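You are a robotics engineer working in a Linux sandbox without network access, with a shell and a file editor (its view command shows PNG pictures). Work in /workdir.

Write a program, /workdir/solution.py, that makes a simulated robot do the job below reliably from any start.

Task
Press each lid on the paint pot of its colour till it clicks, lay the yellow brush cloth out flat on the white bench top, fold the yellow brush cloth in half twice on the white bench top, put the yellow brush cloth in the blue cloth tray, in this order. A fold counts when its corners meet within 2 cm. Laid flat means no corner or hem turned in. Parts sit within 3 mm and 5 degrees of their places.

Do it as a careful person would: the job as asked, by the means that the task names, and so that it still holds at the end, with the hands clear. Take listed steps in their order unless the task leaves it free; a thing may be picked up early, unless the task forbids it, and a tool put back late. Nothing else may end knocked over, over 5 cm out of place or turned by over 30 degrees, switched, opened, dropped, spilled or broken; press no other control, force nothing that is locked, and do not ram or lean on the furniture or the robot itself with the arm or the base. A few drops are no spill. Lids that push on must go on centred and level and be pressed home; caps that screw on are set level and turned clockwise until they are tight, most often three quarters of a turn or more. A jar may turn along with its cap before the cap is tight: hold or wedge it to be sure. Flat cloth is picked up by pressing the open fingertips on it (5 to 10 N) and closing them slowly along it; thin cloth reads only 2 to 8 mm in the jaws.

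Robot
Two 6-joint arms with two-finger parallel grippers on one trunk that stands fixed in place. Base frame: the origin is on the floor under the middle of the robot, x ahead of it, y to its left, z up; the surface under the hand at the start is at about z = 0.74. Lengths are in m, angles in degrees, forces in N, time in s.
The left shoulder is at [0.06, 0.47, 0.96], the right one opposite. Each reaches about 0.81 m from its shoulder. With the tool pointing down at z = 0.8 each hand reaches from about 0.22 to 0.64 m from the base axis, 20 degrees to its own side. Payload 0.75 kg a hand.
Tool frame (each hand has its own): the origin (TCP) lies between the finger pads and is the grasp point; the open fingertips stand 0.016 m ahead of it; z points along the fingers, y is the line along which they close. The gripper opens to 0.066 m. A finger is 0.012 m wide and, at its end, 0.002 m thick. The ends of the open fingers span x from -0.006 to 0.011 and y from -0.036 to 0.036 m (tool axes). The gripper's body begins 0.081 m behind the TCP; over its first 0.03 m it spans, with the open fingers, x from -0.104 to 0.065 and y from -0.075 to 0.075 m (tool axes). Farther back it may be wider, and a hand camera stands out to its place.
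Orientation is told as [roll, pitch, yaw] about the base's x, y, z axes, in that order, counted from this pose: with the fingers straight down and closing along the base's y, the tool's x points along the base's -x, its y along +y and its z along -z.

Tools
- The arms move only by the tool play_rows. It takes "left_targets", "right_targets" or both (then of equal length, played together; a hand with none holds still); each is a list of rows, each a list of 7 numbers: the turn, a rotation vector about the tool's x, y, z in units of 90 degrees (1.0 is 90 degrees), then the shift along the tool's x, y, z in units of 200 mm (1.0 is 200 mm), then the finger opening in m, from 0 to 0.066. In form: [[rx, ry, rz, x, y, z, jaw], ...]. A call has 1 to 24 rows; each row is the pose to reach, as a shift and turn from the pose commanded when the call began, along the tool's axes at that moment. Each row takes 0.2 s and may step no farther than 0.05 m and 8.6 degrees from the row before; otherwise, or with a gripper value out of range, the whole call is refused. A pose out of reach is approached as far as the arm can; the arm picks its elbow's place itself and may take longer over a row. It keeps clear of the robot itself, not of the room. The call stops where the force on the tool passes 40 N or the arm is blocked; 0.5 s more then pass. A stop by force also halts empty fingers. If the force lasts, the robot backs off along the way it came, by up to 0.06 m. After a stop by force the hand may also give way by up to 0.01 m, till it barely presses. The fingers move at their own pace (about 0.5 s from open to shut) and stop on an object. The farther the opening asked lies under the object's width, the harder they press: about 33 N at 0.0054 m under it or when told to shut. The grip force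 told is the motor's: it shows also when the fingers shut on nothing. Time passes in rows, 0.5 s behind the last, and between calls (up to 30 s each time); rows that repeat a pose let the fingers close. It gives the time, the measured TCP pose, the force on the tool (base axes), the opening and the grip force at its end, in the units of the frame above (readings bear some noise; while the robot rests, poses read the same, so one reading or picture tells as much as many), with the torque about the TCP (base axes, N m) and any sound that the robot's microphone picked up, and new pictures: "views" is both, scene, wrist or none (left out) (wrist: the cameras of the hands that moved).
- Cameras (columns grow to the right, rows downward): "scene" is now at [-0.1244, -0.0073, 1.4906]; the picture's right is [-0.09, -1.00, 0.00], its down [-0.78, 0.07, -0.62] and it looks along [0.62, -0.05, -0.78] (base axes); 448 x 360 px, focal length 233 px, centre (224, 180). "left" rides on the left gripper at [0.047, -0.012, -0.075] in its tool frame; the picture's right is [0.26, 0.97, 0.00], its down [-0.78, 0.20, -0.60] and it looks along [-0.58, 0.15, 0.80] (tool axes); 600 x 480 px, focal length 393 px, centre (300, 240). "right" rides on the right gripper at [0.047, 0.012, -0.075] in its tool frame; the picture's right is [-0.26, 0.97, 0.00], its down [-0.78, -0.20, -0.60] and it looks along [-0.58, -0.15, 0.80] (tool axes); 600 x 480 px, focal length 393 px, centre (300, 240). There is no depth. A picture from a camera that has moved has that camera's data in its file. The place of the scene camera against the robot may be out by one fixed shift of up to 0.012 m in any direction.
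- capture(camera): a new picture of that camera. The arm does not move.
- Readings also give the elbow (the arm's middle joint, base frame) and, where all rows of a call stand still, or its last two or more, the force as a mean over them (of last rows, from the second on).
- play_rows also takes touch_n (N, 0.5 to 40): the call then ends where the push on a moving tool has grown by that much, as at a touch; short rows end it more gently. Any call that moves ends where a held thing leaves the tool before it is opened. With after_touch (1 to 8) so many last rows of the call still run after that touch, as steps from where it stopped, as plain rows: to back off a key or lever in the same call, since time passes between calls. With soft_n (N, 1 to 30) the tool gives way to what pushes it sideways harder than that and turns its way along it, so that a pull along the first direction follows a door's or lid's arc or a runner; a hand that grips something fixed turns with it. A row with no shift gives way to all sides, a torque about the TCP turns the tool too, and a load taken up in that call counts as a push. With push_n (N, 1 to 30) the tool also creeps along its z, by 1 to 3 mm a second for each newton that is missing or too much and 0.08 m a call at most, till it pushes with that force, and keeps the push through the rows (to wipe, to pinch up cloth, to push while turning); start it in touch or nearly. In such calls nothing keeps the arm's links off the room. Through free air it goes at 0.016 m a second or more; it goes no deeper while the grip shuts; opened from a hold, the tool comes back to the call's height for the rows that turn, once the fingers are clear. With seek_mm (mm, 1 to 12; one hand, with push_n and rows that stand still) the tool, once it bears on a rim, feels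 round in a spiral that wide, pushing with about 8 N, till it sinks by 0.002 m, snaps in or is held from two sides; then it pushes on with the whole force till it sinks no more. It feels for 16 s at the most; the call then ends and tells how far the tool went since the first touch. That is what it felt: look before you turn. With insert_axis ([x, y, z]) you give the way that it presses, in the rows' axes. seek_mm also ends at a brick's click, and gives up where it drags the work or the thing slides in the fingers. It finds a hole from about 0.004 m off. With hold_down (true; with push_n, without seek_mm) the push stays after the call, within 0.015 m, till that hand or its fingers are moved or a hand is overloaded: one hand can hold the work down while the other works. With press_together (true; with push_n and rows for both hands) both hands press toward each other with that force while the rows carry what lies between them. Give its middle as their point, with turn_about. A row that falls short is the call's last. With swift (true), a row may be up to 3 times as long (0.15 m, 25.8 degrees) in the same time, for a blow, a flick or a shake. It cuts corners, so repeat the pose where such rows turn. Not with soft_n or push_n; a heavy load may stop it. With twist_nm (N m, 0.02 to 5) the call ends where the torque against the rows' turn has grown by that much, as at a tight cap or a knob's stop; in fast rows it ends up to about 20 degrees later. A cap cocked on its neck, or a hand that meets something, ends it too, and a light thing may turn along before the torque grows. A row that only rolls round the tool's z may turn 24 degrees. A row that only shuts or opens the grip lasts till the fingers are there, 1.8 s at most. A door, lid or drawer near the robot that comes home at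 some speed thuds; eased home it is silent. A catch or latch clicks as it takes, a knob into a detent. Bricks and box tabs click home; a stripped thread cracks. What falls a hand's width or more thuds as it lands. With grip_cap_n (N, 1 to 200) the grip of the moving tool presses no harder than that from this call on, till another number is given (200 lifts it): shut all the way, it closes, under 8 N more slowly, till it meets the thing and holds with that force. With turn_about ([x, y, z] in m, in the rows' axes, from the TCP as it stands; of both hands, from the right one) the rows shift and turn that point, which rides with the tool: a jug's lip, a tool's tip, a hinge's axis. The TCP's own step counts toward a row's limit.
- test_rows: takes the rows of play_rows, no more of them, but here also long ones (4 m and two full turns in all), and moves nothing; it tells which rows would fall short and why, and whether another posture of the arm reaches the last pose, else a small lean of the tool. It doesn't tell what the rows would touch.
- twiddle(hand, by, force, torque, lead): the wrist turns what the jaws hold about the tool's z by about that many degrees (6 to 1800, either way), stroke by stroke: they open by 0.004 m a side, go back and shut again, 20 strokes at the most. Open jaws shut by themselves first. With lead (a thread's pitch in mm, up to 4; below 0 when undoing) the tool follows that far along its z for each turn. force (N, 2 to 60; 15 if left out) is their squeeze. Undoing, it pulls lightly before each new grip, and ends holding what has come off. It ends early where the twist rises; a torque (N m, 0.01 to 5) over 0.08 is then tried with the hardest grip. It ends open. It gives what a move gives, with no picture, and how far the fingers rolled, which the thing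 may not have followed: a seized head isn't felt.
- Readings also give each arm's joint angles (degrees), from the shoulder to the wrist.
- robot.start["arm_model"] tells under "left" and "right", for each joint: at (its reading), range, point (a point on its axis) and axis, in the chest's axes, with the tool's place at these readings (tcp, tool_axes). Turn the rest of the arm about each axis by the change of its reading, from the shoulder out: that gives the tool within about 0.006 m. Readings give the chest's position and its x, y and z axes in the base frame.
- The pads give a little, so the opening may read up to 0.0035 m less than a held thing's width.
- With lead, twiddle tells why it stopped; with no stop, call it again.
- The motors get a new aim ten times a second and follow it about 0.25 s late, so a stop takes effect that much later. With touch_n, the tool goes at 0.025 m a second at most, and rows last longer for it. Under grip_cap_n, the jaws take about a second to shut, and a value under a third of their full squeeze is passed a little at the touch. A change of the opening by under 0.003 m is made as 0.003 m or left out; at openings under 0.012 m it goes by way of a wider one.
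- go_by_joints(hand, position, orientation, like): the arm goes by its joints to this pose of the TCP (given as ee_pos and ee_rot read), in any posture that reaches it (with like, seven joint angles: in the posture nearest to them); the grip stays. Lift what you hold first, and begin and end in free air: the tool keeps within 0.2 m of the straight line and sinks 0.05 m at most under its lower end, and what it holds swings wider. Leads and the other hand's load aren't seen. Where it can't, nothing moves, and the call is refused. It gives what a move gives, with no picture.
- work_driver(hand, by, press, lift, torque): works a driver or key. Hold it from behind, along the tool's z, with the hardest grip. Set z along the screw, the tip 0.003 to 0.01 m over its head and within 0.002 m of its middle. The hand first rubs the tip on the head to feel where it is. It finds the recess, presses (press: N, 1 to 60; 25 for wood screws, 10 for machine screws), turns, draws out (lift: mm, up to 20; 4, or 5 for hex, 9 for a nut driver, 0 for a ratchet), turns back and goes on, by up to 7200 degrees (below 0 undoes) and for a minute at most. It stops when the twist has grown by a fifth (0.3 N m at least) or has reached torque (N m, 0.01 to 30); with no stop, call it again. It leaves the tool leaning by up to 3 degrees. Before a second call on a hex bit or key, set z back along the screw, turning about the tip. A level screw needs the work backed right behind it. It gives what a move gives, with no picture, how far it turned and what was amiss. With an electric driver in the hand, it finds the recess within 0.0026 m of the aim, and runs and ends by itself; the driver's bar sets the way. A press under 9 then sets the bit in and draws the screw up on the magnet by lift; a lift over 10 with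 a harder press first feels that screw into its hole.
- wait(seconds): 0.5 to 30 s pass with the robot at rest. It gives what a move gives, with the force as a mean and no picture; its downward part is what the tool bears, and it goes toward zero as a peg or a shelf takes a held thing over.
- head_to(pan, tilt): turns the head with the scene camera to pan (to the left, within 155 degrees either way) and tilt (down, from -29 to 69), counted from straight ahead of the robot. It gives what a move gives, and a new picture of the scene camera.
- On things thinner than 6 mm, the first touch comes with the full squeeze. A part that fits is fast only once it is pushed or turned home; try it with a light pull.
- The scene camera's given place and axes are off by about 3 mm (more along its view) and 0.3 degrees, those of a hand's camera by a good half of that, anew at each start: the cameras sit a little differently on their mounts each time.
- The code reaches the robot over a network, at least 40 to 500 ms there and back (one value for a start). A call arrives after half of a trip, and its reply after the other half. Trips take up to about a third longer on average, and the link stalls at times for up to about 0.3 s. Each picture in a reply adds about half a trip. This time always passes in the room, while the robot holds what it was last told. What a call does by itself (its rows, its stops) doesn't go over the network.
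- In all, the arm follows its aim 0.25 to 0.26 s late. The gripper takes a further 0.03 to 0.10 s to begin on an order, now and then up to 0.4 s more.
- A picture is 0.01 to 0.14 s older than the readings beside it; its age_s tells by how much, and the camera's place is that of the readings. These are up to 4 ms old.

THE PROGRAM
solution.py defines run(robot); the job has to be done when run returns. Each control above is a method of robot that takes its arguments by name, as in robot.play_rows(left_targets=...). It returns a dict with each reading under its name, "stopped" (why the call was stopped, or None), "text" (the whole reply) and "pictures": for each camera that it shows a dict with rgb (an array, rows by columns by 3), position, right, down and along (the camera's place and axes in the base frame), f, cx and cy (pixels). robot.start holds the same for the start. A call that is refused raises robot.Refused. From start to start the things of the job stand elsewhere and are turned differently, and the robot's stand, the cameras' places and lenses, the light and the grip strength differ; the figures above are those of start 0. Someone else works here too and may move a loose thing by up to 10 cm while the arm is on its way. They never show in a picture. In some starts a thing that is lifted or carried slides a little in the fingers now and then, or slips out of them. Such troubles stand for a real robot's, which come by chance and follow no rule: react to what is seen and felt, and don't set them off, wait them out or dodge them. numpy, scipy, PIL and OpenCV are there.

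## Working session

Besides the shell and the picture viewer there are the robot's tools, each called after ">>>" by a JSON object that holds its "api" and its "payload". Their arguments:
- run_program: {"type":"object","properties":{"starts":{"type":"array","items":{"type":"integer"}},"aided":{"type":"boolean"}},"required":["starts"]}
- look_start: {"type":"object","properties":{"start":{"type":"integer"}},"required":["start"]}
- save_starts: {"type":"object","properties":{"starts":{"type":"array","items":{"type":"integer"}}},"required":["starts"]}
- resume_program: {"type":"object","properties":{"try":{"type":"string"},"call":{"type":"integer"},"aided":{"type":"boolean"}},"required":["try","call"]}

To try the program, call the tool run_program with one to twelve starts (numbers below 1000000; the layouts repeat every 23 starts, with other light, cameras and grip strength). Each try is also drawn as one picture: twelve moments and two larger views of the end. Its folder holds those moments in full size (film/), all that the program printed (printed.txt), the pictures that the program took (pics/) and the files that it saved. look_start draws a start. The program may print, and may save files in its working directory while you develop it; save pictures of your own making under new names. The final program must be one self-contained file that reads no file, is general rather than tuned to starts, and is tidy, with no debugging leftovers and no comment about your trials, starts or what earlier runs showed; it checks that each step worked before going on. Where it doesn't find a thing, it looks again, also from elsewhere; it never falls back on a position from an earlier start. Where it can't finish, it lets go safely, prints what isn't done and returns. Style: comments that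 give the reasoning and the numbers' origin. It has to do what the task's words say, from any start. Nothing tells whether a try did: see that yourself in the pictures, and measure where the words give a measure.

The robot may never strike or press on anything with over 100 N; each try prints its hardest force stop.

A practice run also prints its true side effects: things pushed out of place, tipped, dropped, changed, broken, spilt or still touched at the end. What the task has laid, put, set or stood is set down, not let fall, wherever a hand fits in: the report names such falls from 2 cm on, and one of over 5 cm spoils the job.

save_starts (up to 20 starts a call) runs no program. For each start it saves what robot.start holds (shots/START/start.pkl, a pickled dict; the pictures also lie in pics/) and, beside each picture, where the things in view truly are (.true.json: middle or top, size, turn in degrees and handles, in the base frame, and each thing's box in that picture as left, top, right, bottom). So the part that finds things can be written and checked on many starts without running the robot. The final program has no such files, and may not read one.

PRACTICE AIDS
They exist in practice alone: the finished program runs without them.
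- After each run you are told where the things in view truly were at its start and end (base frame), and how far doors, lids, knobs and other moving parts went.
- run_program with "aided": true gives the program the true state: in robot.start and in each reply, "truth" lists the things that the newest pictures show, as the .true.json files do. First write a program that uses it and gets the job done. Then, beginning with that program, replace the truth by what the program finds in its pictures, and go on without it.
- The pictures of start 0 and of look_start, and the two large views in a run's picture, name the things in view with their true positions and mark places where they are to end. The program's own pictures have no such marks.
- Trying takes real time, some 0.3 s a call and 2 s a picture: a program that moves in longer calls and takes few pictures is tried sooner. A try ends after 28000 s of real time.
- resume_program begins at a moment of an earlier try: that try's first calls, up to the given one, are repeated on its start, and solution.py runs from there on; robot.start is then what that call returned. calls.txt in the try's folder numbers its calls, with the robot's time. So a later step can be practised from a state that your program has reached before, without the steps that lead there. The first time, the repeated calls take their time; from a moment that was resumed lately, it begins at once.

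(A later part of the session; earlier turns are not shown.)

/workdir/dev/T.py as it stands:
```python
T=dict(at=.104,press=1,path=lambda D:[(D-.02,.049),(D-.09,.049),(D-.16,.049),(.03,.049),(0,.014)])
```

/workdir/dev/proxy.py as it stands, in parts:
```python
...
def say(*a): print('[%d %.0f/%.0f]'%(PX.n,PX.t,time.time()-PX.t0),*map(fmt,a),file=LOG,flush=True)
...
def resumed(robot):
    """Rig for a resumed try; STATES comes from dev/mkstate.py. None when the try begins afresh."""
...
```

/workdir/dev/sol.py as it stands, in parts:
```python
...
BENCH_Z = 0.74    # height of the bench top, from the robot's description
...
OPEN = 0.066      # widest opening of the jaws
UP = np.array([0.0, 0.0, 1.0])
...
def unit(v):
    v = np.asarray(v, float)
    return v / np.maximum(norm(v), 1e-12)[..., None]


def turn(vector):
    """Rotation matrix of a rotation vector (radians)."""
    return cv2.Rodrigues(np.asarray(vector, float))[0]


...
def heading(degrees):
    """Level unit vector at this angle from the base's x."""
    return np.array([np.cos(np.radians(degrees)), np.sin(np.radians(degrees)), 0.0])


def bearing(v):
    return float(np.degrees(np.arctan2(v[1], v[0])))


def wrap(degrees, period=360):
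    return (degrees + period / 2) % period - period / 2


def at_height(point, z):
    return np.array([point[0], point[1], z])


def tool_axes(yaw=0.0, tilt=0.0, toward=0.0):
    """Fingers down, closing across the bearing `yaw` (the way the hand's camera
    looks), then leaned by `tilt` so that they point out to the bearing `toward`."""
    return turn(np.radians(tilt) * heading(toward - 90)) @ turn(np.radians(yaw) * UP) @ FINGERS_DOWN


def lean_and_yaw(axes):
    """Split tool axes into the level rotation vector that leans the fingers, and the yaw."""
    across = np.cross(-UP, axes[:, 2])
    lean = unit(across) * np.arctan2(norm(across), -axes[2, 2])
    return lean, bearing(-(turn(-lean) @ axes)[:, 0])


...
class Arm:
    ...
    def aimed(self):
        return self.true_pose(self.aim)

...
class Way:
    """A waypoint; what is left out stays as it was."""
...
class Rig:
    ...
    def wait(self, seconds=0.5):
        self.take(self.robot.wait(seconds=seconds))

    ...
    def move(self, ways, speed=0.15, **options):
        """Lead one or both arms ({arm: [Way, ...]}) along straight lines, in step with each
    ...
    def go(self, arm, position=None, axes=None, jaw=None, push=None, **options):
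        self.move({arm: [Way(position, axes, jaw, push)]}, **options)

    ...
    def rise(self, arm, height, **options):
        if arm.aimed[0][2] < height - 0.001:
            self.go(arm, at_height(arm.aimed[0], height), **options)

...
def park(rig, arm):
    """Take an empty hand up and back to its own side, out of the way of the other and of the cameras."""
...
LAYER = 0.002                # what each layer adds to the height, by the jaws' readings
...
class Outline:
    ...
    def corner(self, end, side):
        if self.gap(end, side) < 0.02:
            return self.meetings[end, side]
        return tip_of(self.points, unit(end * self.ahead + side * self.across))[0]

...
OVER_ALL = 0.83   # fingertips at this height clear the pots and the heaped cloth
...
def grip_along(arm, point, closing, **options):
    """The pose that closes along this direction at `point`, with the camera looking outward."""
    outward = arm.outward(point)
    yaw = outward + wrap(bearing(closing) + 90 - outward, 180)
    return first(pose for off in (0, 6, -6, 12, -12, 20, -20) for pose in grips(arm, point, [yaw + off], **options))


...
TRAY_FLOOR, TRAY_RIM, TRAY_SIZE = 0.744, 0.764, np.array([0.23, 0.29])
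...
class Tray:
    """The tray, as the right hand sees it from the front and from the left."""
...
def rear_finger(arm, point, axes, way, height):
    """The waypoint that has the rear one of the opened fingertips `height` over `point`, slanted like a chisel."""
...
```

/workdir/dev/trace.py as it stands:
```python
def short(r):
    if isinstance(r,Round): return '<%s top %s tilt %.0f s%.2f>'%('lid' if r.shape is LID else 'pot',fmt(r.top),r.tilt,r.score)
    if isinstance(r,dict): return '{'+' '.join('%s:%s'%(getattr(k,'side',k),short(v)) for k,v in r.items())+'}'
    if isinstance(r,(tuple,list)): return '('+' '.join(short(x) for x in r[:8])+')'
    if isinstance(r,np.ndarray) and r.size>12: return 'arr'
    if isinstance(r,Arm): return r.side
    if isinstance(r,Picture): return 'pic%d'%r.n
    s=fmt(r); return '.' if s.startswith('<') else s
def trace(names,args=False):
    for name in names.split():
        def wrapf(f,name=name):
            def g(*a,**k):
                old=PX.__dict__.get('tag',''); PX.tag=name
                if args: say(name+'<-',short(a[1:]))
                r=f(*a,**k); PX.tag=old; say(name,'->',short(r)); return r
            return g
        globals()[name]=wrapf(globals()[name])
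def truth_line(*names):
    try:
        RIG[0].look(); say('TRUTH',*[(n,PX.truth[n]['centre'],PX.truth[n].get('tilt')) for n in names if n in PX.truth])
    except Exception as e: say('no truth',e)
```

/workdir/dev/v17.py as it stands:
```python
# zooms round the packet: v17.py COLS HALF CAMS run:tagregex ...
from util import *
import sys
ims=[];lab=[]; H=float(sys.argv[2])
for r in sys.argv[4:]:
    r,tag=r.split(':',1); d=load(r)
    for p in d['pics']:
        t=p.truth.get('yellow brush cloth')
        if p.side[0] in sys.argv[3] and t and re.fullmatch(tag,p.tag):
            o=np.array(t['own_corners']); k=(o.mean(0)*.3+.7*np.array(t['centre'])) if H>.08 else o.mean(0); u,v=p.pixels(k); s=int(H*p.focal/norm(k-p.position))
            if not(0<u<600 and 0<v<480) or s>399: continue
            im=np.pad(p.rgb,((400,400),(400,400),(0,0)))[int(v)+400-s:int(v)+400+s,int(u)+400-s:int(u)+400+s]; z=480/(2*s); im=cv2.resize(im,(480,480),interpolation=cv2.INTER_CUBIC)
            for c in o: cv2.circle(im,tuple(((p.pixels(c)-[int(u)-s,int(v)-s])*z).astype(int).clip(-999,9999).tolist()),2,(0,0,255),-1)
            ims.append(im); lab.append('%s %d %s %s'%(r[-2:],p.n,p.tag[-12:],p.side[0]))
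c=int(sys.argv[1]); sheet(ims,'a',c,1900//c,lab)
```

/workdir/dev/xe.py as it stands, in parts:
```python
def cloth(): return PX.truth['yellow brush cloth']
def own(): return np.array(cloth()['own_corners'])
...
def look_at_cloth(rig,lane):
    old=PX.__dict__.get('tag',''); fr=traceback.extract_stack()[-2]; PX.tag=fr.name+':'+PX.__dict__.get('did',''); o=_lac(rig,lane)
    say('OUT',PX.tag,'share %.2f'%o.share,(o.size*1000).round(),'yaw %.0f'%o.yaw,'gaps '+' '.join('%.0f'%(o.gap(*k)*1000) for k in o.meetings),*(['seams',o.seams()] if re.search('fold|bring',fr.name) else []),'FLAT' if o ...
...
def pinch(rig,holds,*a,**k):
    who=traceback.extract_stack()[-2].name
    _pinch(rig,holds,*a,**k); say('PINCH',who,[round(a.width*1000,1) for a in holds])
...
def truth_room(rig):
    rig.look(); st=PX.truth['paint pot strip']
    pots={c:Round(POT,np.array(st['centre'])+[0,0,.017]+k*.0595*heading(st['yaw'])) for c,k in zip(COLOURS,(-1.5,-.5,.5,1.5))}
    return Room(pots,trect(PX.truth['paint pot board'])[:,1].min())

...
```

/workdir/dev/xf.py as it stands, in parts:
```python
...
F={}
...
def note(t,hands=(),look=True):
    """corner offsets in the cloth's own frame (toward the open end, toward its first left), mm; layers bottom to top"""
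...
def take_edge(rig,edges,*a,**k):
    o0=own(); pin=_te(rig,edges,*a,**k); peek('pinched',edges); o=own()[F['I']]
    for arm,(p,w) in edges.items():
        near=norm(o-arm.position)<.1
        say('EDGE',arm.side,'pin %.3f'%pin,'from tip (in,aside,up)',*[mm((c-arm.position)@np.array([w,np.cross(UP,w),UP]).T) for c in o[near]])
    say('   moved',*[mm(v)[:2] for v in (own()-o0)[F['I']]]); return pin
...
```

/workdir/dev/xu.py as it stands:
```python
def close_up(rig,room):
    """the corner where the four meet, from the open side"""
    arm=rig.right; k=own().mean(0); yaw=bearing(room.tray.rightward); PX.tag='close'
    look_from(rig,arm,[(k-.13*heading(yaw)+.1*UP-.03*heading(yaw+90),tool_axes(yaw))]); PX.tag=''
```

```bash
cd /workdir && cat > dev/x26.py <<'EOF'
trace('')
def again(rig):
    room=truth_room(rig); o=look_at_cloth(rig,room.lane-.08); t=PX.truth['cloth tray']
    room.tray=Tray.__new__(Tray); room.tray.middle=np.array(t['top']); room.tray.rightward=heading(wrap(t['yaw']-90,180)-90)
    F.update(I=list(np.argsort(own()[:,2])),stage=2,rot=o.yaw); note('begin',look=False); return room,o
def main(robot):
    rig=resumed(robot); room,o=again(rig); arm,tray=rig.right,room.tray
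    park(rig,rig.left); K=o.corner(1,1)
    if T['edge']=='short': p,w=K-T['at']*o.across,-o.ahead
    if T['edge']=='long': p,w=K-T['at']*o.ahead,-o.across
    if T['edge']=='diag': p,w=K,unit(o.middle-K)
    if T['edge']=='closed': p,w=o.corner(-1,1)-T['at']*o.across,o.ahead
    pin=take_edge(rig,{arm:(p,w)},4,pins=T.get('pins',(.036,.042,.03))); note('pinched',look=False)
    c=p+pin*w; axes0=arm.aimed[1]; rot=wrap(bearing(tray.rightward)+90-o.yaw); R=turn(np.radians(rot)*UP); F['rot']+=rot
    L=max((o.corner(e,s)-c)@w for e in(1,-1) for s in(1,-1))
    end=at_height(tray.middle+R@(c-o.middle),TRAY_FLOOR); w2=R@w; axes=tool_axes(lean_and_yaw(axes0)[1]+rot); s=arm.aimed[0]
    say('L %.3f'%L,'rot %.0f'%rot,'end',end)
    rig.move({arm:[Way(at_height(s+.3*L*w,BENCH_Z+.6*L)),Way(at_height(s+.6*L*w,BENCH_Z+L+.01)),Way(at_height(s+.6*L*w,TRAY_RIM+L+.04))]},speed=.08); note('hung',[arm])
    start=end+(L-T.get('back',.0))*w2
    rig.move({arm:[Way(at_height(start,TRAY_RIM+L+.04),axes)]},speed=.12); rig.wait(1); note('over')
    P=T.get('power',1.6)
    path=[start+(end-start)*max(1-h**P,0)**(1/P)+h*L*UP for h in (1,.95,.85,.7,.5,.3,.16)]
    rig.move({arm:[Way(q) for q in path[:4]]},speed=.08); note('half')
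    rig.move({arm:[Way(q) for q in path[4:]]+[Way(end+.003*UP)]},speed=.06); note('laid',[arm])
    J=pin+.012
    rig.move({arm:[Way(end+.002*UP-J/2*w2,jaw=J)]},speed=.03); note('opened',[arm])
    if T.get('roll'):
        roll_out(rig,{arm:(end+.004*UP,axes)},-w2,4)
    rig.rise(arm,OVER_ALL,speed=.06); note('risen',[arm])
    if T.get('tap'):
        for d in T['tap']:
            k=own().mean(0); q=at_height(tray.middle+R@(K-o.middle)+d[0]*(R@-o.ahead)+d[1]*(R@-o.across),TRAY_FLOOR+.005)
            rig.move({arm:[Way(q+.05*UP,jaw=.004),Way(q+.02*UP)]},speed=.1); rig.move({arm:[Way(q),Way(push=-8*UP),Way(push=0*UP),Way(q+.06*UP)]},speed=.04); note('tap')
    say('TRAY',PX.truth['cloth tray']['top'],'cloth',cloth()['centre'])
    rig.go(arm,jaw=OPEN); close_up(rig,room)
_ro2=roll_out
def roll_out(rig,places,way,layers):
    height=layers*LAYER+.003+.004
    def sweep(*distances):
        rig.move({arm:[rear_finger(arm,point+d*way,axes,way,height) for d in distances] for arm,(point,axes) in places.items()},speed=.04)
    sweep(0.); sweep(.03,.05)
EOF
echo "T=dict(edge='short',at=.04,tap=[(.022,.04),(.015,.012)])" > dev/T.py
./build.sh dev/trace.py dev/cache.py dev/xe.py dev/xf.py dev/xu.py dev/x26.py dev/T.py
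```

```text
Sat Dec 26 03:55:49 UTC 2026
```

>>> {"api": "resume_program", "payload": {"try": "030_start0", "call": 209, "aided": true}}

```text
start 0: the program ran to its end; ended at 483 s after 44 calls; force stops 0; side effects: none; picture: runs/037_start0/film.png
truly, at the start (base frame, m): paint pot strip middle [0.441, 0.382, 0.765], turned -73.0 degrees; blue pot lid middle [0.354, 0.2, 0.754], turned 95.0 degrees; green pot lid middle [0.365, 0.109, 0.754], turned -119.0 degrees; red pot lid middle [0.316, 0.373, 0.751], turned 53.0 degrees; black pot lid middle [0.347, 0.267, 0.754], turned 95.0 degrees; yellow brush cloth middle [0.495, -0.048, 0.763], its own corners [[0.417, -0.129, 0.741], [0.49, -0.067, 0.741], [0.587, 0.026, 0.747], [0.415, -0.086, 0.757]], 22% lying open; white bench top top [0.6, -0.23, 0.74], turned -90.0 degrees; cloth tray top [0.457, -0.447, 0.744], turned -116.0 degrees; paint pot board middle [0.395, 0.238, 0.744], turned -85.0 degrees
truly, at the end (base frame, m): paint pot strip middle [0.441, 0.382, 0.765], turned -73.0 degrees; blue pot lid middle [0.354, 0.2, 0.754], turned 95.0 degrees; green pot lid middle [0.365, 0.109, 0.754], turned -119.0 degrees; red pot lid middle [0.316, 0.373, 0.751], turned 53.0 degrees; black pot lid middle [0.347, 0.267, 0.754], turned 95.0 degrees; yellow brush cloth middle [0.397, -0.445, 0.763], its own corners [[0.539, -0.465, 0.745], [0.537, -0.459, 0.745], [0.421, -0.459, 0.745], [0.393, -0.477, 0.745]], 23% lying open; white bench top top [0.6, -0.23, 0.74], turned -90.0 degrees; cloth tray top [0.443, -0.474, 0.744], turned -115.0 degrees; blue cloth tray middle [0.443, -0.474, 0.752], turned -115.0 degrees; paint pot board middle [0.395, 0.238, 0.744], turned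 -85.0 degrees
```

```bash
cd /workdir; RE="F2|SETBACK|PINCH|EDGE|L 0|TRAY|Error|moved" N=170 dev/sm 037 0; cd dev; python3 v17.py 5 0.14 sr "037_start0:pinched|hung|over|half|laid|opened|risen|close"
```

```text
== 0
218 415s F2 begin [7 2] [14 1] [12 -5] z [ 1 3 4 15] max 14/19 at [ 645 -232] open 0.27 top 0.767
223 432s PINCH take_edge [10.8]
225 432s EDGE right pin 0.042 from tip (in,aside,up) [-10 -29 -16] [ -1 -29 2] [ 2 -19 13] [ 0 -12 35]
225 432s moved [-6 4] [-22 9] [-35 5] [-32 3]
225 432s F2 pinched [-10 0] [-13 -10] [-11 -17] z [ 1 19 30 52] max 20/55 at [ 639 -228] open 0.25 top 0.792
225 432s L 0.168 rot 0 end [ 0.5114 -0.4685 0.744 ]
228 437s F2 hung [-31 -3] [-55 3] [-56 0] z [ 30 17 238 258] max 56/242 at [ 585 -210] open 0.1 top 0.998
231 443s F2 over [-32 -2] [-40 33] [-42 37] z [ 32 23 237 256] max 56/236 at [ 389 -422] open 0.11 top 0.996
233 447s F2 half [16 30] [54 80] [52 85] z [ 5 5 124 140] max 100/168 at [ 374 -468] open 0.17 top 0.881
236 452s F2 laid [18 28] [106 78] [100 81] z [ 5 5 16 35] max 132/132 at [ 392 -476] open 0.21 top 0.807
239 455s F2 opened [18 28] [128 78] [123 78] z [ 5 5 5 14] max 150/150 at [ 393 -477] open 0.22 top 0.807
242 459s F2 risen [18 28] [126 78] [129 73] z [ 5 5 5 11] max 148/149 at [ 393 -477] open 0.23 top 0.806
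245 466s F2 tap [18 28] [123 78] [127 73] z [5 5 5 5] max 147/147 at [ 393 -477] open 0.23 top 0.806
248 473s F2 tap [18 28] [123 77] [127 73] z [5 5 5 5] max 146/146 at [ 393 -477] open 0.23 top 0.805
248 473s TRAY [0.443, -0.474, 0.744] cloth [0.397, -0.445, 0.763]
```

View /workdir/dev/a.png

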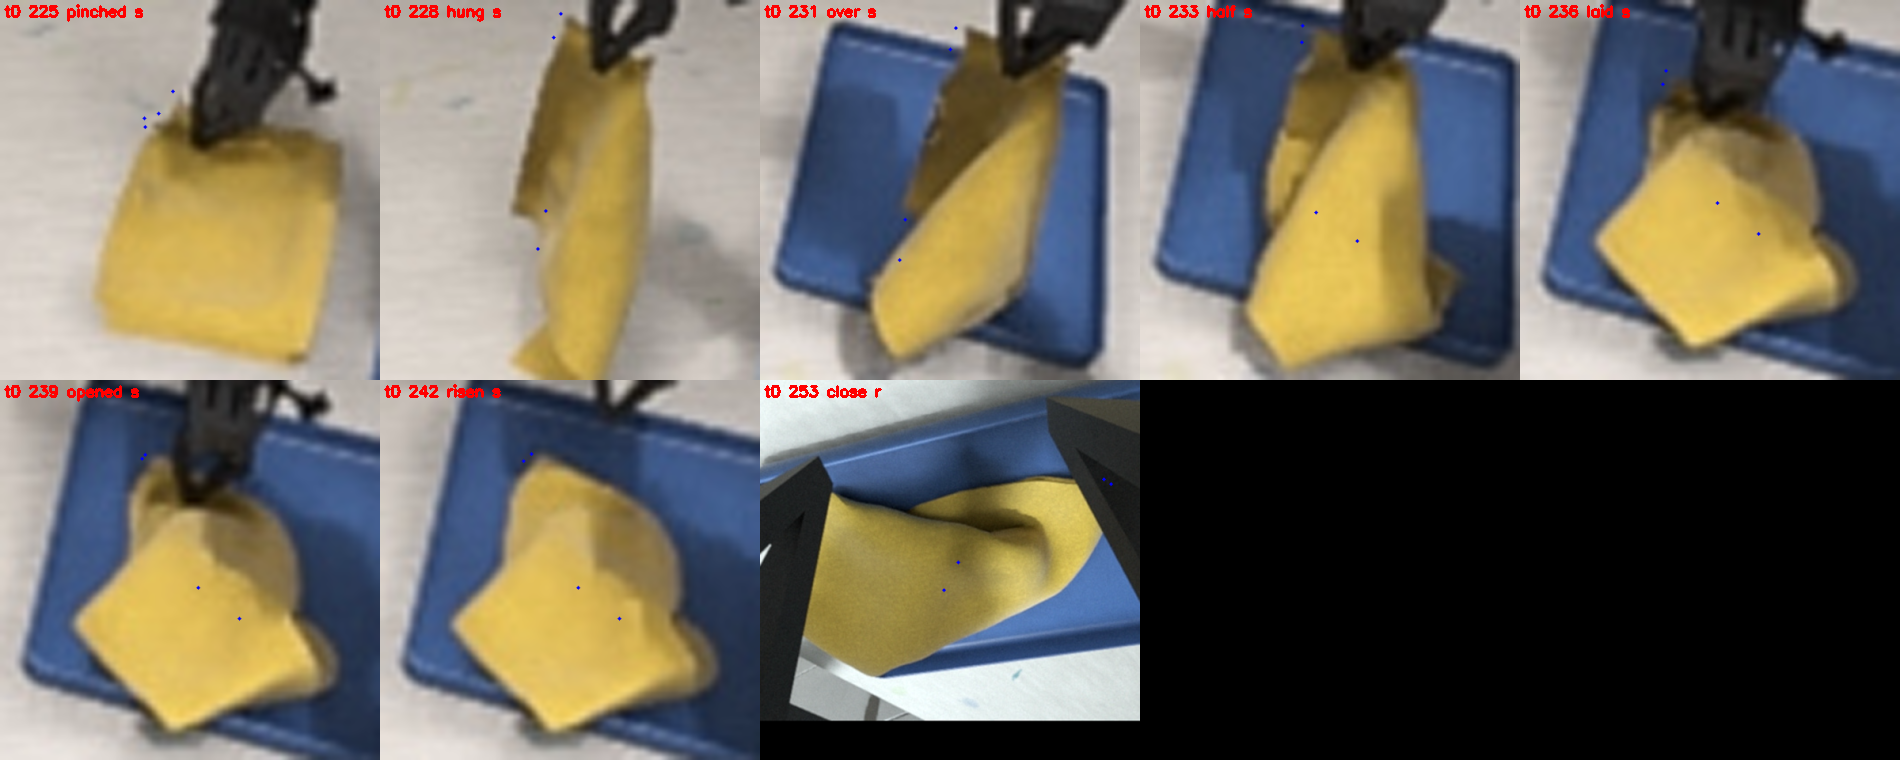

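```bash
cd /workdir && grep TRAY runs/030_start0/log.txt | cut -c1-150; for r in 032 033 034 035 036; do grep -h TRAY runs/${r}_start0/log.txt | cut -c1-150; done; for s in 0 1 2 5 6 9 11 12 14 15 16 22; do echo $s; grep -h -E "TRAY|F2 (in tray|bring)" runs/031_start$s/log.txt | sed -E 's/  +/ /g' | cut -c1-140 | tail -7; done | head -90
```

```text
[10 11/12] TRAY [ 0.464  -0.4458] left -0.277 yaw -25 2 true [0.457, -0.447] -0.284 -26 open 0.22 d [ 96. 135. 205.  46. 230.  79.] top 0.812
[22 36/34] TRAY [ 0.4496 -0.4724] left -0.305 yaw -25 2 true [0.443, -0.474] -0.312 -25 open 0.22 d [ 96. 135. 205.  46. 230.  79.] top 0.812
[242 466/1297] TRAY [ 0.4493 -0.4722] left -0.304 yaw -25 4 true [0.443, -0.474] -0.312 -25 open 0.28 d [37.  6.  6. 38. 38. 12.] top 0.772
[252 478/1311] TRAY [ 0.4499 -0.4723] left -0.305 yaw -25 2 true [0.443, -0.474] -0.312 -25 open 0.28 d [37.  6.  6. 38. 38. 12.] top 0.772
[308 590/1618] TRAY [ 0.4501 -0.4722] left -0.305 yaw -25 2 true [0.443, -0.474] -0.312 -25 open 0.18 d [ 49.  64.  54. 158. 108. 115.] top 0.813
[256 471/106] TRAY [ 0.4504 -0.4726] left -0.305 yaw -25 2 true [0.443, -0.474] -0.312 -25 open 0.27 d [24.  7.  7. 27. 24. 13.] top 0.765
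[243 463/62] TRAY [ 0.4497 -0.4725] left -0.305 yaw -25 2 true [0.443, -0.474] -0.312 -25 open 0.27 d [24.  6.  7. 26. 23. 13.] top 0.766
[241 455/81] TRAY [0.443, -0.474, 0.744]
[242 456/89] TRAY [0.443, -0.474, 0.744]
[258 488/111] TRAY [0.443, -0.474, 0.744]
0
[263 514/978] F2 in tray [-1 2] [2 4] [ 2 -20] z [ 5 6 7 10] max 25/25 at [ 558 -445] open 0.27 top 0.768
[279 534/1000] TRAY [ 0.4508 -0.4719] left -0.304 yaw -25 2 true [0.444, -0.473] -0.310 -26 open 0.27 d [25. 4. 2. 21. 22. 5.] top 0.768
[383 753/1609] TRAY [ 0.4511 -0.4721] left -0.304 yaw -25 2 true [0.444, -0.473] -0.310 -26 open 0.2 d [ 30. 122. 34. 87. 111. 105.] top 0.8
[585 1163/2344] F2 bring_to_tray [-6 4] [3 5] [10 -1] z [ 1 2 2 10] max 17/19 at [ 655 -242] open 0.27 top 0.769
[622 1217/2444] TRAY [ 0.4419 -0.495 ] left -0.326 yaw -26 2 true [0.434, -0.496] -0.333 -26 open 0.26 d [ 6. 8. 19. 19. 2. 16.] top 0.773
[623 1217/2445] F2 in tray [-6 0] [ 2 -1] [-9 -5] z [ 5 6 6 21] max 11/19 at [ 553 -434] open 0.26 top 0.773
[639 1238/2459] TRAY [ 0.442 -0.496] left -0.326 yaw -27 2 true [0.434, -0.496] -0.333 -26 open 0.26 d [ 6. 8. 19. 19. 2. 16.] top 0.773
1
[10 11/9] TRAY [ 0.4588 -0.3764] left -0.230 yaw -13 2 true [0.461, -0.383] -0.242 -13 open 0.21 d [ 98. 124. 203. 49. 221. 90.] top 0.807
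[23 39/41] TRAY [ 0.4411 -0.4516] left -0.305 yaw -13 2 true [0.443, -0.458] -0.317 -13 open 0.21 d [ 98. 124. 203. 49. 221. 90.] top 0.807
[141 300/568] TRAY [ 0.4408 -0.4516] left -0.306 yaw -13 2 true [0.443, -0.458] -0.317 -13 open 0.46 d [347. 225. 245. 267. 483. 87.] top 0.
[281 606/1249] TRAY [ 0.4408 -0.4515] left -0.306 yaw -13 2 true [0.443, -0.458] -0.317 -13 open 0.71 d [372. 230. 359. 239. 462. 405.] top 
[377 806/1632] TRAY [ 0.4408 -0.4512] left -0.305 yaw -13 2 true [0.443, -0.458] -0.317 -13 open 0.74 d [237. 233. 380. 272. 394. 369.] top 
[527 1131/2173] TRAY [ 0.441 -0.4514] left -0.305 yaw -13 2 true [0.443, -0.458] -0.317 -13 open 0.64 d [313. 219. 298. 278. 423. 360.] top 
[563 1209/2303] TRAY [ 0.4407 -0.4514] left -0.305 yaw -13 2 true [0.443, -0.458] -0.317 -13 open 0.24 d [178. 152. 118. 87. 202. 145.] top 
2
[87 172/383] TRAY [ 0.423 -0.5097] left -0.365 yaw 12 2 true [0.418, -0.507] -0.368 12 open 0.28 d [210. 88. 267. 58. 289. 185.] top 0.793
[315 660/1530] TRAY [ 0.4226 -0.5097] left -0.365 yaw 12 2 true [0.418, -0.507] -0.368 12 open 0.47 d [ 35. 262. 21. 275. 275. 264.] top 0.7
[510 1046/2120] F2 bring_to_tray [ 1 -2] [-3 9] [-7 7] z [ 1 2 2 32] max 12/33 at [ 459 -209] open 0.27 top 0.772
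[547 1098/2207] TRAY [ 0.423 -0.5098] left -0.365 yaw 12 2 true [0.418, -0.507] -0.368 12 open 0.26 d [ 2. 28. 29. 5. 26. 5.] top 0.777
[548 1098/2207] F2 in tray [0 0] [-3 4] [ 6 -13] z [ 5 7 7 29] max 19/29 at [ 494 -415] open 0.26 top 0.777
[564 1118/2222] TRAY [ 0.4227 -0.51 ] left -0.365 yaw 12 2 true [0.418, -0.507] -0.368 12 open 0.26 d [ 2. 28. 29. 5. 26. 5.] top 0.777
[664 1330/2585] TRAY [ 0.4226 -0.5097] left -0.365 yaw 12 2 true [0.418, -0.507] -0.368 12 open 0.43 d [238. 284. 317. 221. 117. 401.] top 0
5
[10 12/12] TRAY [ 0.455 -0.432] left -0.316 yaw 0 2 true [0.449, -0.436] -0.324 0 open 0.23 d [115. 108. 189. 66. 213. 119.] top 0.807
[117 253/541] TRAY [ 0.455 -0.432] left -0.316 yaw 0 2 true [0.449, -0.436] -0.324 0 open 0.69 d [331. 247. 323. 153. 372. 388.] top 0.784
[250 532/1177] TRAY [ 0.454 -0.432] left -0.316 yaw 0 2 true [0.449, -0.436] -0.324 0 open 0.65 d [343. 278. 390. 106. 362. 431.] top 0.766
[363 776/1681] TRAY [ 0.455 -0.432] left -0.316 yaw 0 2 true [0.449, -0.436] -0.324 0 open 0.24 d [140. 33. 86. 107. 108. 107.] top 0.81
[458 987/2065] TRAY [ 0.455 -0.432] left -0.316 yaw 0 2 true [0.449, -0.436] -0.324 0 open 0.45 d [269. 254. 342. 206. 448. 93.] top 0.786
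[554 1197/2453] TRAY [ 0.455 -0.432] left -0.316 yaw 0 2 true [0.449, -0.436] -0.324 0 open 0.8 d [400. 167. 374. 285. 430. 456.] top 0.784
6
[280 518/1017] F2 in tray [ 6 -2] [ 5 -4] [ 1 -34] z [ 5 11 14 34] max 34/45 at [ 491 -353] open 0.27 top 0.774
[296 538/1032] TRAY [ 0.4486 -0.4723] left -0.307 yaw 24 2 true [0.45, -0.476] -0.316 24 open 0.27 d [ 8. 4. 36. 45. 11. 39.] top 0.774
[405 760/1619] TRAY [ 0.4484 -0.4722] left -0.307 yaw 24 2 true [0.45, -0.476] -0.316 24 open 0.28 d [142. 158. 85. 74. 44. 215.] top 0.809
[626 1221/2349] F2 bring_to_tray [ 5 -6] [-4 5] [ 7 -16] z [ 1 8 7 19] max 24/27 at [ 415 -160] open 0.27 top 0.764
[662 1276/2443] TRAY [ 0.4485 -0.4724] left -0.307 yaw 24 2 true [0.45, -0.476] -0.316 24 open 0.24 d [70. 28. 42. 80. 42. 20.] top 0.775
[663 1276/2444] F2 in tray [69 10] [41 10] [79 -7] z [ 5 11 6 11] max 80/80 at [ 430 -401] open 0.24 top 0.775
[679 1297/2458] TRAY [ 0.4485 -0.4724] left -0.307 yaw 24 2 true [0.45, -0.476] -0.316 24 open 0.24 d [70. 28. 42. 80. 42. 20.] top 0.775
9
[10 9/20] TRAY [ 0.4183 -0.414 ] left -0.285 yaw 5 2 true [0.421, -0.414] -0.290 5 open 0.2 d [103. 124. 204. 54. 224. 101.] top 0.816
[22 33/35] TRAY [ 0.4195 -0.4352] left -0.305 yaw 5 2 true [0.423, -0.435] -0.311 5 open 0.2 d [103. 124. 204. 54. 224. 101.] top 0.816
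[117 220/425] TRAY [ 0.4192 -0.4352] left -0.305 yaw 5 2 true [0.423, -0.435] -0.311 5 open 0.19 d [125. 49. 70. 97. 113. 104.] top 0.818
[219 410/914] TRAY [ 0.4194 -0.4352] left -0.305 yaw 5 2 true [0.423, -0.435] -0.311 5 open 0.67 d [408. 98. 315. 260. 358. 408.] top 0.772
[272 511/1219] TRAY [ 0.4196 -0.4352] left -0.305 yaw 5 2 true [0.423, -0.435] -0.311 5 open 0.27 d [164. 167. 314. 116. 315. 149.] top 0.8
[431 823/1979] TRAY [ 0.4194 -0.4353] left -0.306 yaw 5 2 true [0.423, -0.435] -0.311 5 open 0.64 d [382. 249. 222. 227. 435. 288.] top 0.77
11
[139 248/388] TRAY [ 0.4609 -0.4205] left -0.297 yaw -3 2 true [0.461, -0.425] -0.306 -3 open 0.78 d [383. 268. 326. 181. 434. 396.] top 0.7
[248 476/888] TRAY [ 0.4604 -0.4203] left -0.296 yaw -3 2 true [0.461, -0.425] -0.306 -3 open 0.66 d [347. 114. 402. 255. 460. 315.] top 0.7
[373 729/1437] TRAY [ 0.4602 -0.4203] left -0.296 yaw -3 2 true [0.461, -0.425] -0.306 -3 open 0.69 d [393. 259. 305. 150. 428. 357.] top 0.
[558 1110/2058] F2 bring_to_tray [4 1] [ 2 21] [10 4] z [ 1 3 15 25] max 21/26 at [ 566 -147] open 0.29 top 0.774
[593 1160/2144] TRAY [ 0.4605 -0.4216] left -0.299 yaw -3 2 true [0.461, -0.425] -0.306 -3 open 0.27 d [24. 18. 5. 26. 25. 20.] top 0.771
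[594 1160/2144] F2 in tray [4 1] [-2 8] [ 9 -13] z [ 5 7 23 26] max 24/26 at [ 562 -368] open 0.27 top 0.771
[610 1180/2162] TRAY [ 0.4608 -0.4214] left -0.298 yaw -3 2 true [0.461, -0.425] -0.306 -3 open 0.27 d [24. 18. 5. 26. 25. 20.] top 0.771
12
[74 124/145] TRAY [ 0.441 -0.4384] left -0.303 yaw 8 2 true [0.448, -0.436] -0.305 8 open 0.27 d [ 94. 128. 205. 116. 220. 133.] top 0.809
[246 488/792] F2 bring_to_tray [-2 4] [ 0 14] [ 1 12] z [ 1 2 3 14] max 14/18 at [ 506 -139] open 0.27 top 0.759
[282 545/921] TRAY [ 0.4411 -0.4383] left -0.303 yaw 8 2 true [0.448, -0.436] -0.305 8 open 0.27 d [20. 3. 5. 16. 19. 7.] top 0.766
[283 545/922] F2 in tray [-4 3] [-2 6] [ 6 -10] z [ 5 6 7 16] max 18/20 at [ 529 -343] open 0.27 top 0.766
[299 567/942] TRAY [ 0.4412 -0.4383] left -0.303 yaw 8 2 true [0.448, -0.436] -0.305 8 open 0.27 d [20. 3. 5. 16. 19. 7.] top 0.766
[423 844/1559] TRAY [ 0.4409 -0.4383] left -0.303 yaw 8 2 true [0.448, -0.436] -0.305 8 open 0.3 d [ 31. 198. 231. 41. 228. 54.] top 0.79
[561 1151/2140] TRAY [ 0.4412 -0.4386] left -0.303 yaw 8 2 true [0.448, -0.436] -0.305 8 open 0.69 d [365. 236. 368. 134. 463. 340.] top 0.7
14
[258 527/991] F2 in tray [30 9] [-4 66] [20 42] z [ 5 10 11 5] max 66/66 at [ 478 -445] open 0.22 top 0.793
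[274 549/1008] TRAY [ 0.4189 -0.4535] left -0.307 yaw -13 2 true [0.416, -0.455] -0.314 -13 open 0.22 d [35. 66. 31. 47. 34. 66.] top 0.793
[455 962/1766] TRAY [ 0.4189 -0.4537] left -0.306 yaw -13 2 true [0.416, -0.455] -0.314 -13 open 1 d [410. 295. 395. 277. 506. 481.] top 0.7
[661 1394/2415] F2 bring_to_tray [ 1 -7] [ 6 10] [ 9 -9] z [1 3 6 1] max 19/20 at [ 576 -192] open 0.27 top 0.766
[697 1451/2495] TRAY [ 0.4188 -0.4534] left -0.306 yaw -13 2 true [0.416, -0.455] -0.314 -13 open 0.27 d [ 6. 11. 25. 22. 9. 18.] top 0.774
[698 1451/2496] F2 in tray [ 0 -5] [5 4] [ 9 -20] z [ 5 8 11 7] max 25/25 at [ 519 -394] open 0.27 top 0.774
[714 1473/2509] TRAY [ 0.4186 -0.4535] left -0.306 yaw -13 2 true [0.416, -0.455] -0.314 -13 open 0.27 d [ 6. 11. 25. 22. 9. 18.] top 0.774
15
[139 266/580] TRAY [ 0.417 -0.447] left -0.306 yaw -10 2 true [0.42, -0.444] -0.309 -10 open 0.72 d [355. 250. 367. 149. 450. 363.] top 0.76
[215 417/911] TRAY [ 0.417 -0.4467] left -0.305 yaw -10 2 true [0.42, -0.444] -0.309 -10 open 0.45 d [357. 212. 261. 226. 443. 133.] top 0.7
[292 567/1367] TRAY [ 0.417 -0.4463] left -0.304 yaw -10 2 true [0.42, -0.444] -0.309 -10 open 0.21 d [257. 50. 125. 160. 263. 102.] top 0.8
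[519 996/2111] F2 bring_to_tray [-1 -3] [-8 23] [-2 18] z [ 1 3 1 19] max 27/27 at [ 567 -184] open 0.27 top 0.767
[557 1052/2209] TRAY [ 0.4182 -0.447 ] left -0.305 yaw -10 2 true [0.42, -0.444] -0.309 -10 open 0.26 d [11. 45. 21. 49. 37. 58.] top 0.777
[558 1052/2209] F2 in tray [ 0 11] [-35 46] [-26 34] z [ 9 10 5 21] max 58/58 at [ 504 -399] open 0.26 top 0.777
[574 1069/2223] TRAY [ 0.4182 -0.4465] left -0.305 yaw -10 2 true [0.42, -0.444] -0.309 -10 open 0.26 d [11. 45. 21. 49. 37. 58.] top 0.777
16
[362 757/1464] F2 in tray [-14 -20] [0 7] [ -9 -31] z [ 5 7 6 11] max 39/40 at [ 554 -434] open 0.28 top 0.782
[378 778/1479] TRAY [ 0.4345 -0.5059] left -0.356 yaw -15 2 true [0.439, -0.505] -0.362 -14 open 0.28 d [40. 33. 25. 31. 7. 13.] top 0.782
[572 1187/2147] F2 bring_to_tray [ 1 -5] [ 0 16] [-11 18] z [1 3 1 5] max 26/26 at [ 604 -255] open 0.27 top 0.761
[609 1247/2250] TRAY [ 0.4347 -0.5052] left -0.355 yaw -14 2 true [0.439, -0.505] -0.362 -14 open 0.26 d [16. 40. 43. 16. 55. 15.] top 0.779
[610 1247/2251] F2 in tray [-6 43] [ 4 55] [ 8 39] z [5 5 5 6] max 55/55 at [ 524 -504] open 0.26 top 0.779
[626 1268/2264] TRAY [ 0.4346 -0.5053] left -0.355 yaw -14 2 true [0.439, -0.505] -0.362 -14 open 0.26 d [16. 40. 43. 16. 55. 15.] top 0.779
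[679 1387/2566] TRAY [ 0.4349 -0.5053] left -0.355 yaw -14 2 true [0.439, -0.505] -0.362 -14 open 0.15 d [ 82. 108. 15. 25. 34. 94.] top 0.7
22
[196 373/699] F2 bring_to_tray [ 2 -2] [15 20] [17 12] z [ 1 3 1 14] max 25/25 at [ 530 -161] open 0.28 top 0.766
[233 427/818] TRAY [ 0.4132 -0.6427] left -0.517 yaw -4 2 true [0.417, -0.644] -0.525 -3 open 0.28 d [18. 17. 3. 24. 21. 18.] top 0.769
[234 427/819] F2 in tray [ 2 -2] [17 6] [19 -5] z [ 1 3 1 15] max 20/24 at [ 538 -390] open 0.28 top 0.769
```

```bash
cd /workdir && cat > dev/x27.py <<'EOF'
trace('')
def again(rig):
    room=truth_room(rig); o=look_at_cloth(rig,room.lane-.08); t=PX.truth['cloth tray']
    room.tray=Tray.__new__(Tray); room.tray.middle=np.array(t['top']); room.tray.rightward=heading(wrap(t['yaw']-90,180)-90)
    F.update(I=list(np.argsort(own()[:,2])),stage=2,rot=o.yaw); note('begin',look=False); return room,o
def unpinch(rig,arm,point,axes,force,opening=OPEN):
    rig.move({arm:[Way(point,axes),Way(push=-force*UP)]},speed=.04)
    n=int(round(opening/.006))
    rig.move({arm:[Way(jaw=opening*k/n) for k in range(2,n+1)]})
    rig.move({arm:[Way(push=0*UP),Way(point+.04*UP)]},speed=.05)
def main(robot):
    rig=resumed(robot); room,o=again(rig); arm,tray=rig.right,room.tray
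    park(rig,rig.left); K=o.corner(1,1); J=T.get('J',OPEN)
    w=unit(T['w'][0]*-o.ahead+T['w'][1]*-o.across); c=K-T['c'][0]*o.ahead-T['c'][1]*o.across
    pos,axes0=grip_along(arm,c,w); say('lean',np.degrees(np.arccos(-axes0[2,2])))
    pinch(rig,{arm:(pos+.004*UP,axes0)},T.get('force',14),J); note('pinched',[arm])
    rot=wrap(bearing(tray.rightward)+90-o.yaw); R=turn(np.radians(rot)*UP); F['rot']+=rot
    L=max((o.corner(e,s)-c)@w for e in(1,-1) for s in(1,-1))-J/2
    end=at_height(tray.middle+R@(c-o.middle+J/2*w*T.get('comp',.5)),TRAY_FLOOR); w2=R@w; axes=tool_axes(lean_and_yaw(axes0)[1]+rot); s=arm.aimed[0]
    say('L %.3f'%L,'rot %.0f'%rot,'end',end)
    if T['mode']=='hang':
        rig.move({arm:[Way(at_height(s+.3*L*w,BENCH_Z+.6*L)),Way(at_height(s+.6*L*w,BENCH_Z+L+.01)),Way(at_height(s+.6*L*w,TRAY_RIM+L+.04))]},speed=.08); note('hung')
        start=end+(L-T.get('back',.0))*w2
        rig.move({arm:[Way(at_height(start,TRAY_RIM+L+.04),axes)]},speed=.12); rig.wait(1); note('over')
        P=T.get('power',1.6)
        path=[start+(end-start)*max(1-h**P,0)**(1/P)+h*L*UP for h in (1,.95,.85,.7,.5,.3,.16)]
        rig.move({arm:[Way(q) for q in path[:4]]},speed=.08); note('half')
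        rig.move({arm:[Way(q) for q in path[4:]]+[Way(end+.008*UP)]},speed=.06); note('laid')
    else:
        H=BENCH_Z+T.get('H',.05); way=tray.rightward
        rig.move({arm:[Way(at_height(s+.01*way,H)),Way(at_height((s+end)/2,H))]},speed=.06); note('half')
        rig.move({arm:[Way(at_height(end-.02*way,H),axes),Way(end+.008*UP)]},speed=.06); note('laid')
    unpinch(rig,arm,end+.005*UP,axes,T.get('unforce',10),J); note('opened',[arm])
    rig.rise(arm,OVER_ALL,speed=.06)
    say('TRAY',PX.truth['cloth tray']['top'],'cloth',cloth()['centre'])
    close_up(rig,room)
EOF
echo "T=dict(mode='hang',w=(.208,.147),c=(.05,.038))" > dev/T.py
./build.sh dev/trace.py dev/cache.py dev/xe.py dev/xf.py dev/xu.py dev/x27.py dev/T.py
```

```text
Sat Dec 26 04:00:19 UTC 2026
```

>>> {"api": "resume_program", "payload": {"try": "030_start0", "call": 209, "aided": true}}

```text
start 0: the program ran to its end; ended at 475 s after 35 calls; force stops 0; side effects: none; picture: runs/038_start0/film.png
truly, at the start (base frame, m): paint pot strip middle [0.441, 0.382, 0.765], turned -73.0 degrees; blue pot lid middle [0.354, 0.2, 0.754], turned 95.0 degrees; green pot lid middle [0.365, 0.109, 0.754], turned -119.0 degrees; red pot lid middle [0.316, 0.373, 0.751], turned 53.0 degrees; black pot lid middle [0.347, 0.267, 0.754], turned 95.0 degrees; yellow brush cloth middle [0.495, -0.048, 0.763], its own corners [[0.417, -0.129, 0.741], [0.49, -0.067, 0.741], [0.587, 0.026, 0.747], [0.415, -0.086, 0.757]], 22% lying open; white bench top top [0.6, -0.23, 0.74], turned -90.0 degrees; cloth tray top [0.457, -0.447, 0.744], turned -116.0 degrees; paint pot board middle [0.395, 0.238, 0.744], turned -85.0 degrees
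truly, at the end (base frame, m): paint pot strip middle [0.441, 0.382, 0.765], turned -73.0 degrees; blue pot lid middle [0.354, 0.2, 0.754], turned 95.0 degrees; green pot lid middle [0.365, 0.109, 0.754], turned -119.0 degrees; red pot lid middle [0.316, 0.373, 0.751], turned 53.0 degrees; black pot lid middle [0.347, 0.267, 0.754], turned 95.0 degrees; yellow brush cloth middle [0.405, -0.5, 0.76], its own corners [[0.531, -0.466, 0.76], [0.495, -0.458, 0.745], [0.419, -0.529, 0.745], [0.409, -0.58, 0.745]], 28% lying open; white bench top top [0.6, -0.23, 0.74], turned -90.0 degrees; cloth tray top [0.443, -0.474, 0.744], turned -115.0 degrees; blue cloth tray middle [0.443, -0.474, 0.752], turned -115.0 degrees; paint pot board middle [0.395, 0.238, 0.744], turned -85.0 degrees
```

```bash
cd /workdir; RE="F2|SETBACK|PINCH|EDGE|L 0|TRAY|Error|moved|lean" N=170 dev/sm 038 0; cd dev; python3 v17.py 5 0.14 sr "038_start0:pinched|hung|over|half|laid|opened|risen|close"
```

```text
== 0
218 415s F2 begin [7 2] [14 1] [12 -5] z [ 1 3 4 15] max 14/19 at [ 645 -232] open 0.27 top 0.767
219 419s lean 5
223 435s PINCH main [4.1]
225 435s F2 pinched [5 1] [9 0] [-11 -6] z [ 1 3 8 16] max 21/23 at [ 631 -240] open 0.24 top 0.778
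225 435s L 0.155 rot 0 end [ 0.4887 -0.4663 0.744 ]
227 441s F2 hung [15 29] [-75 60] [-72 67] z [ 19 11 170 201] max 98/212 at [ 556 -346] open 0.13 top 0.973
230 447s F2 over [4 2] [-82 42] [-75 53] z [ 27 14 174 205] max 94/213 at [ 390 -572] open 0.12 top 0.976
232 451s F2 half [-2 28] [-20 82] [-13 93] z [12 17 64 94] max 94/125 at [ 401 -567] open 0.18 top 0.866
234 455s F2 laid [-11 50] [ 1 128] [ 35 143] z [5 5 5 5] max 147/147 at [ 407 -580] open 0.23 top 0.808
239 464s F2 opened [-12 50] [ 26 147] [ 62 155] z [ 5 5 5 20] max 167/168 at [ 409 -580] open 0.28 top 0.801
240 467s TRAY [0.443, -0.474, 0.744] cloth [0.405, -0.5, 0.76]
```

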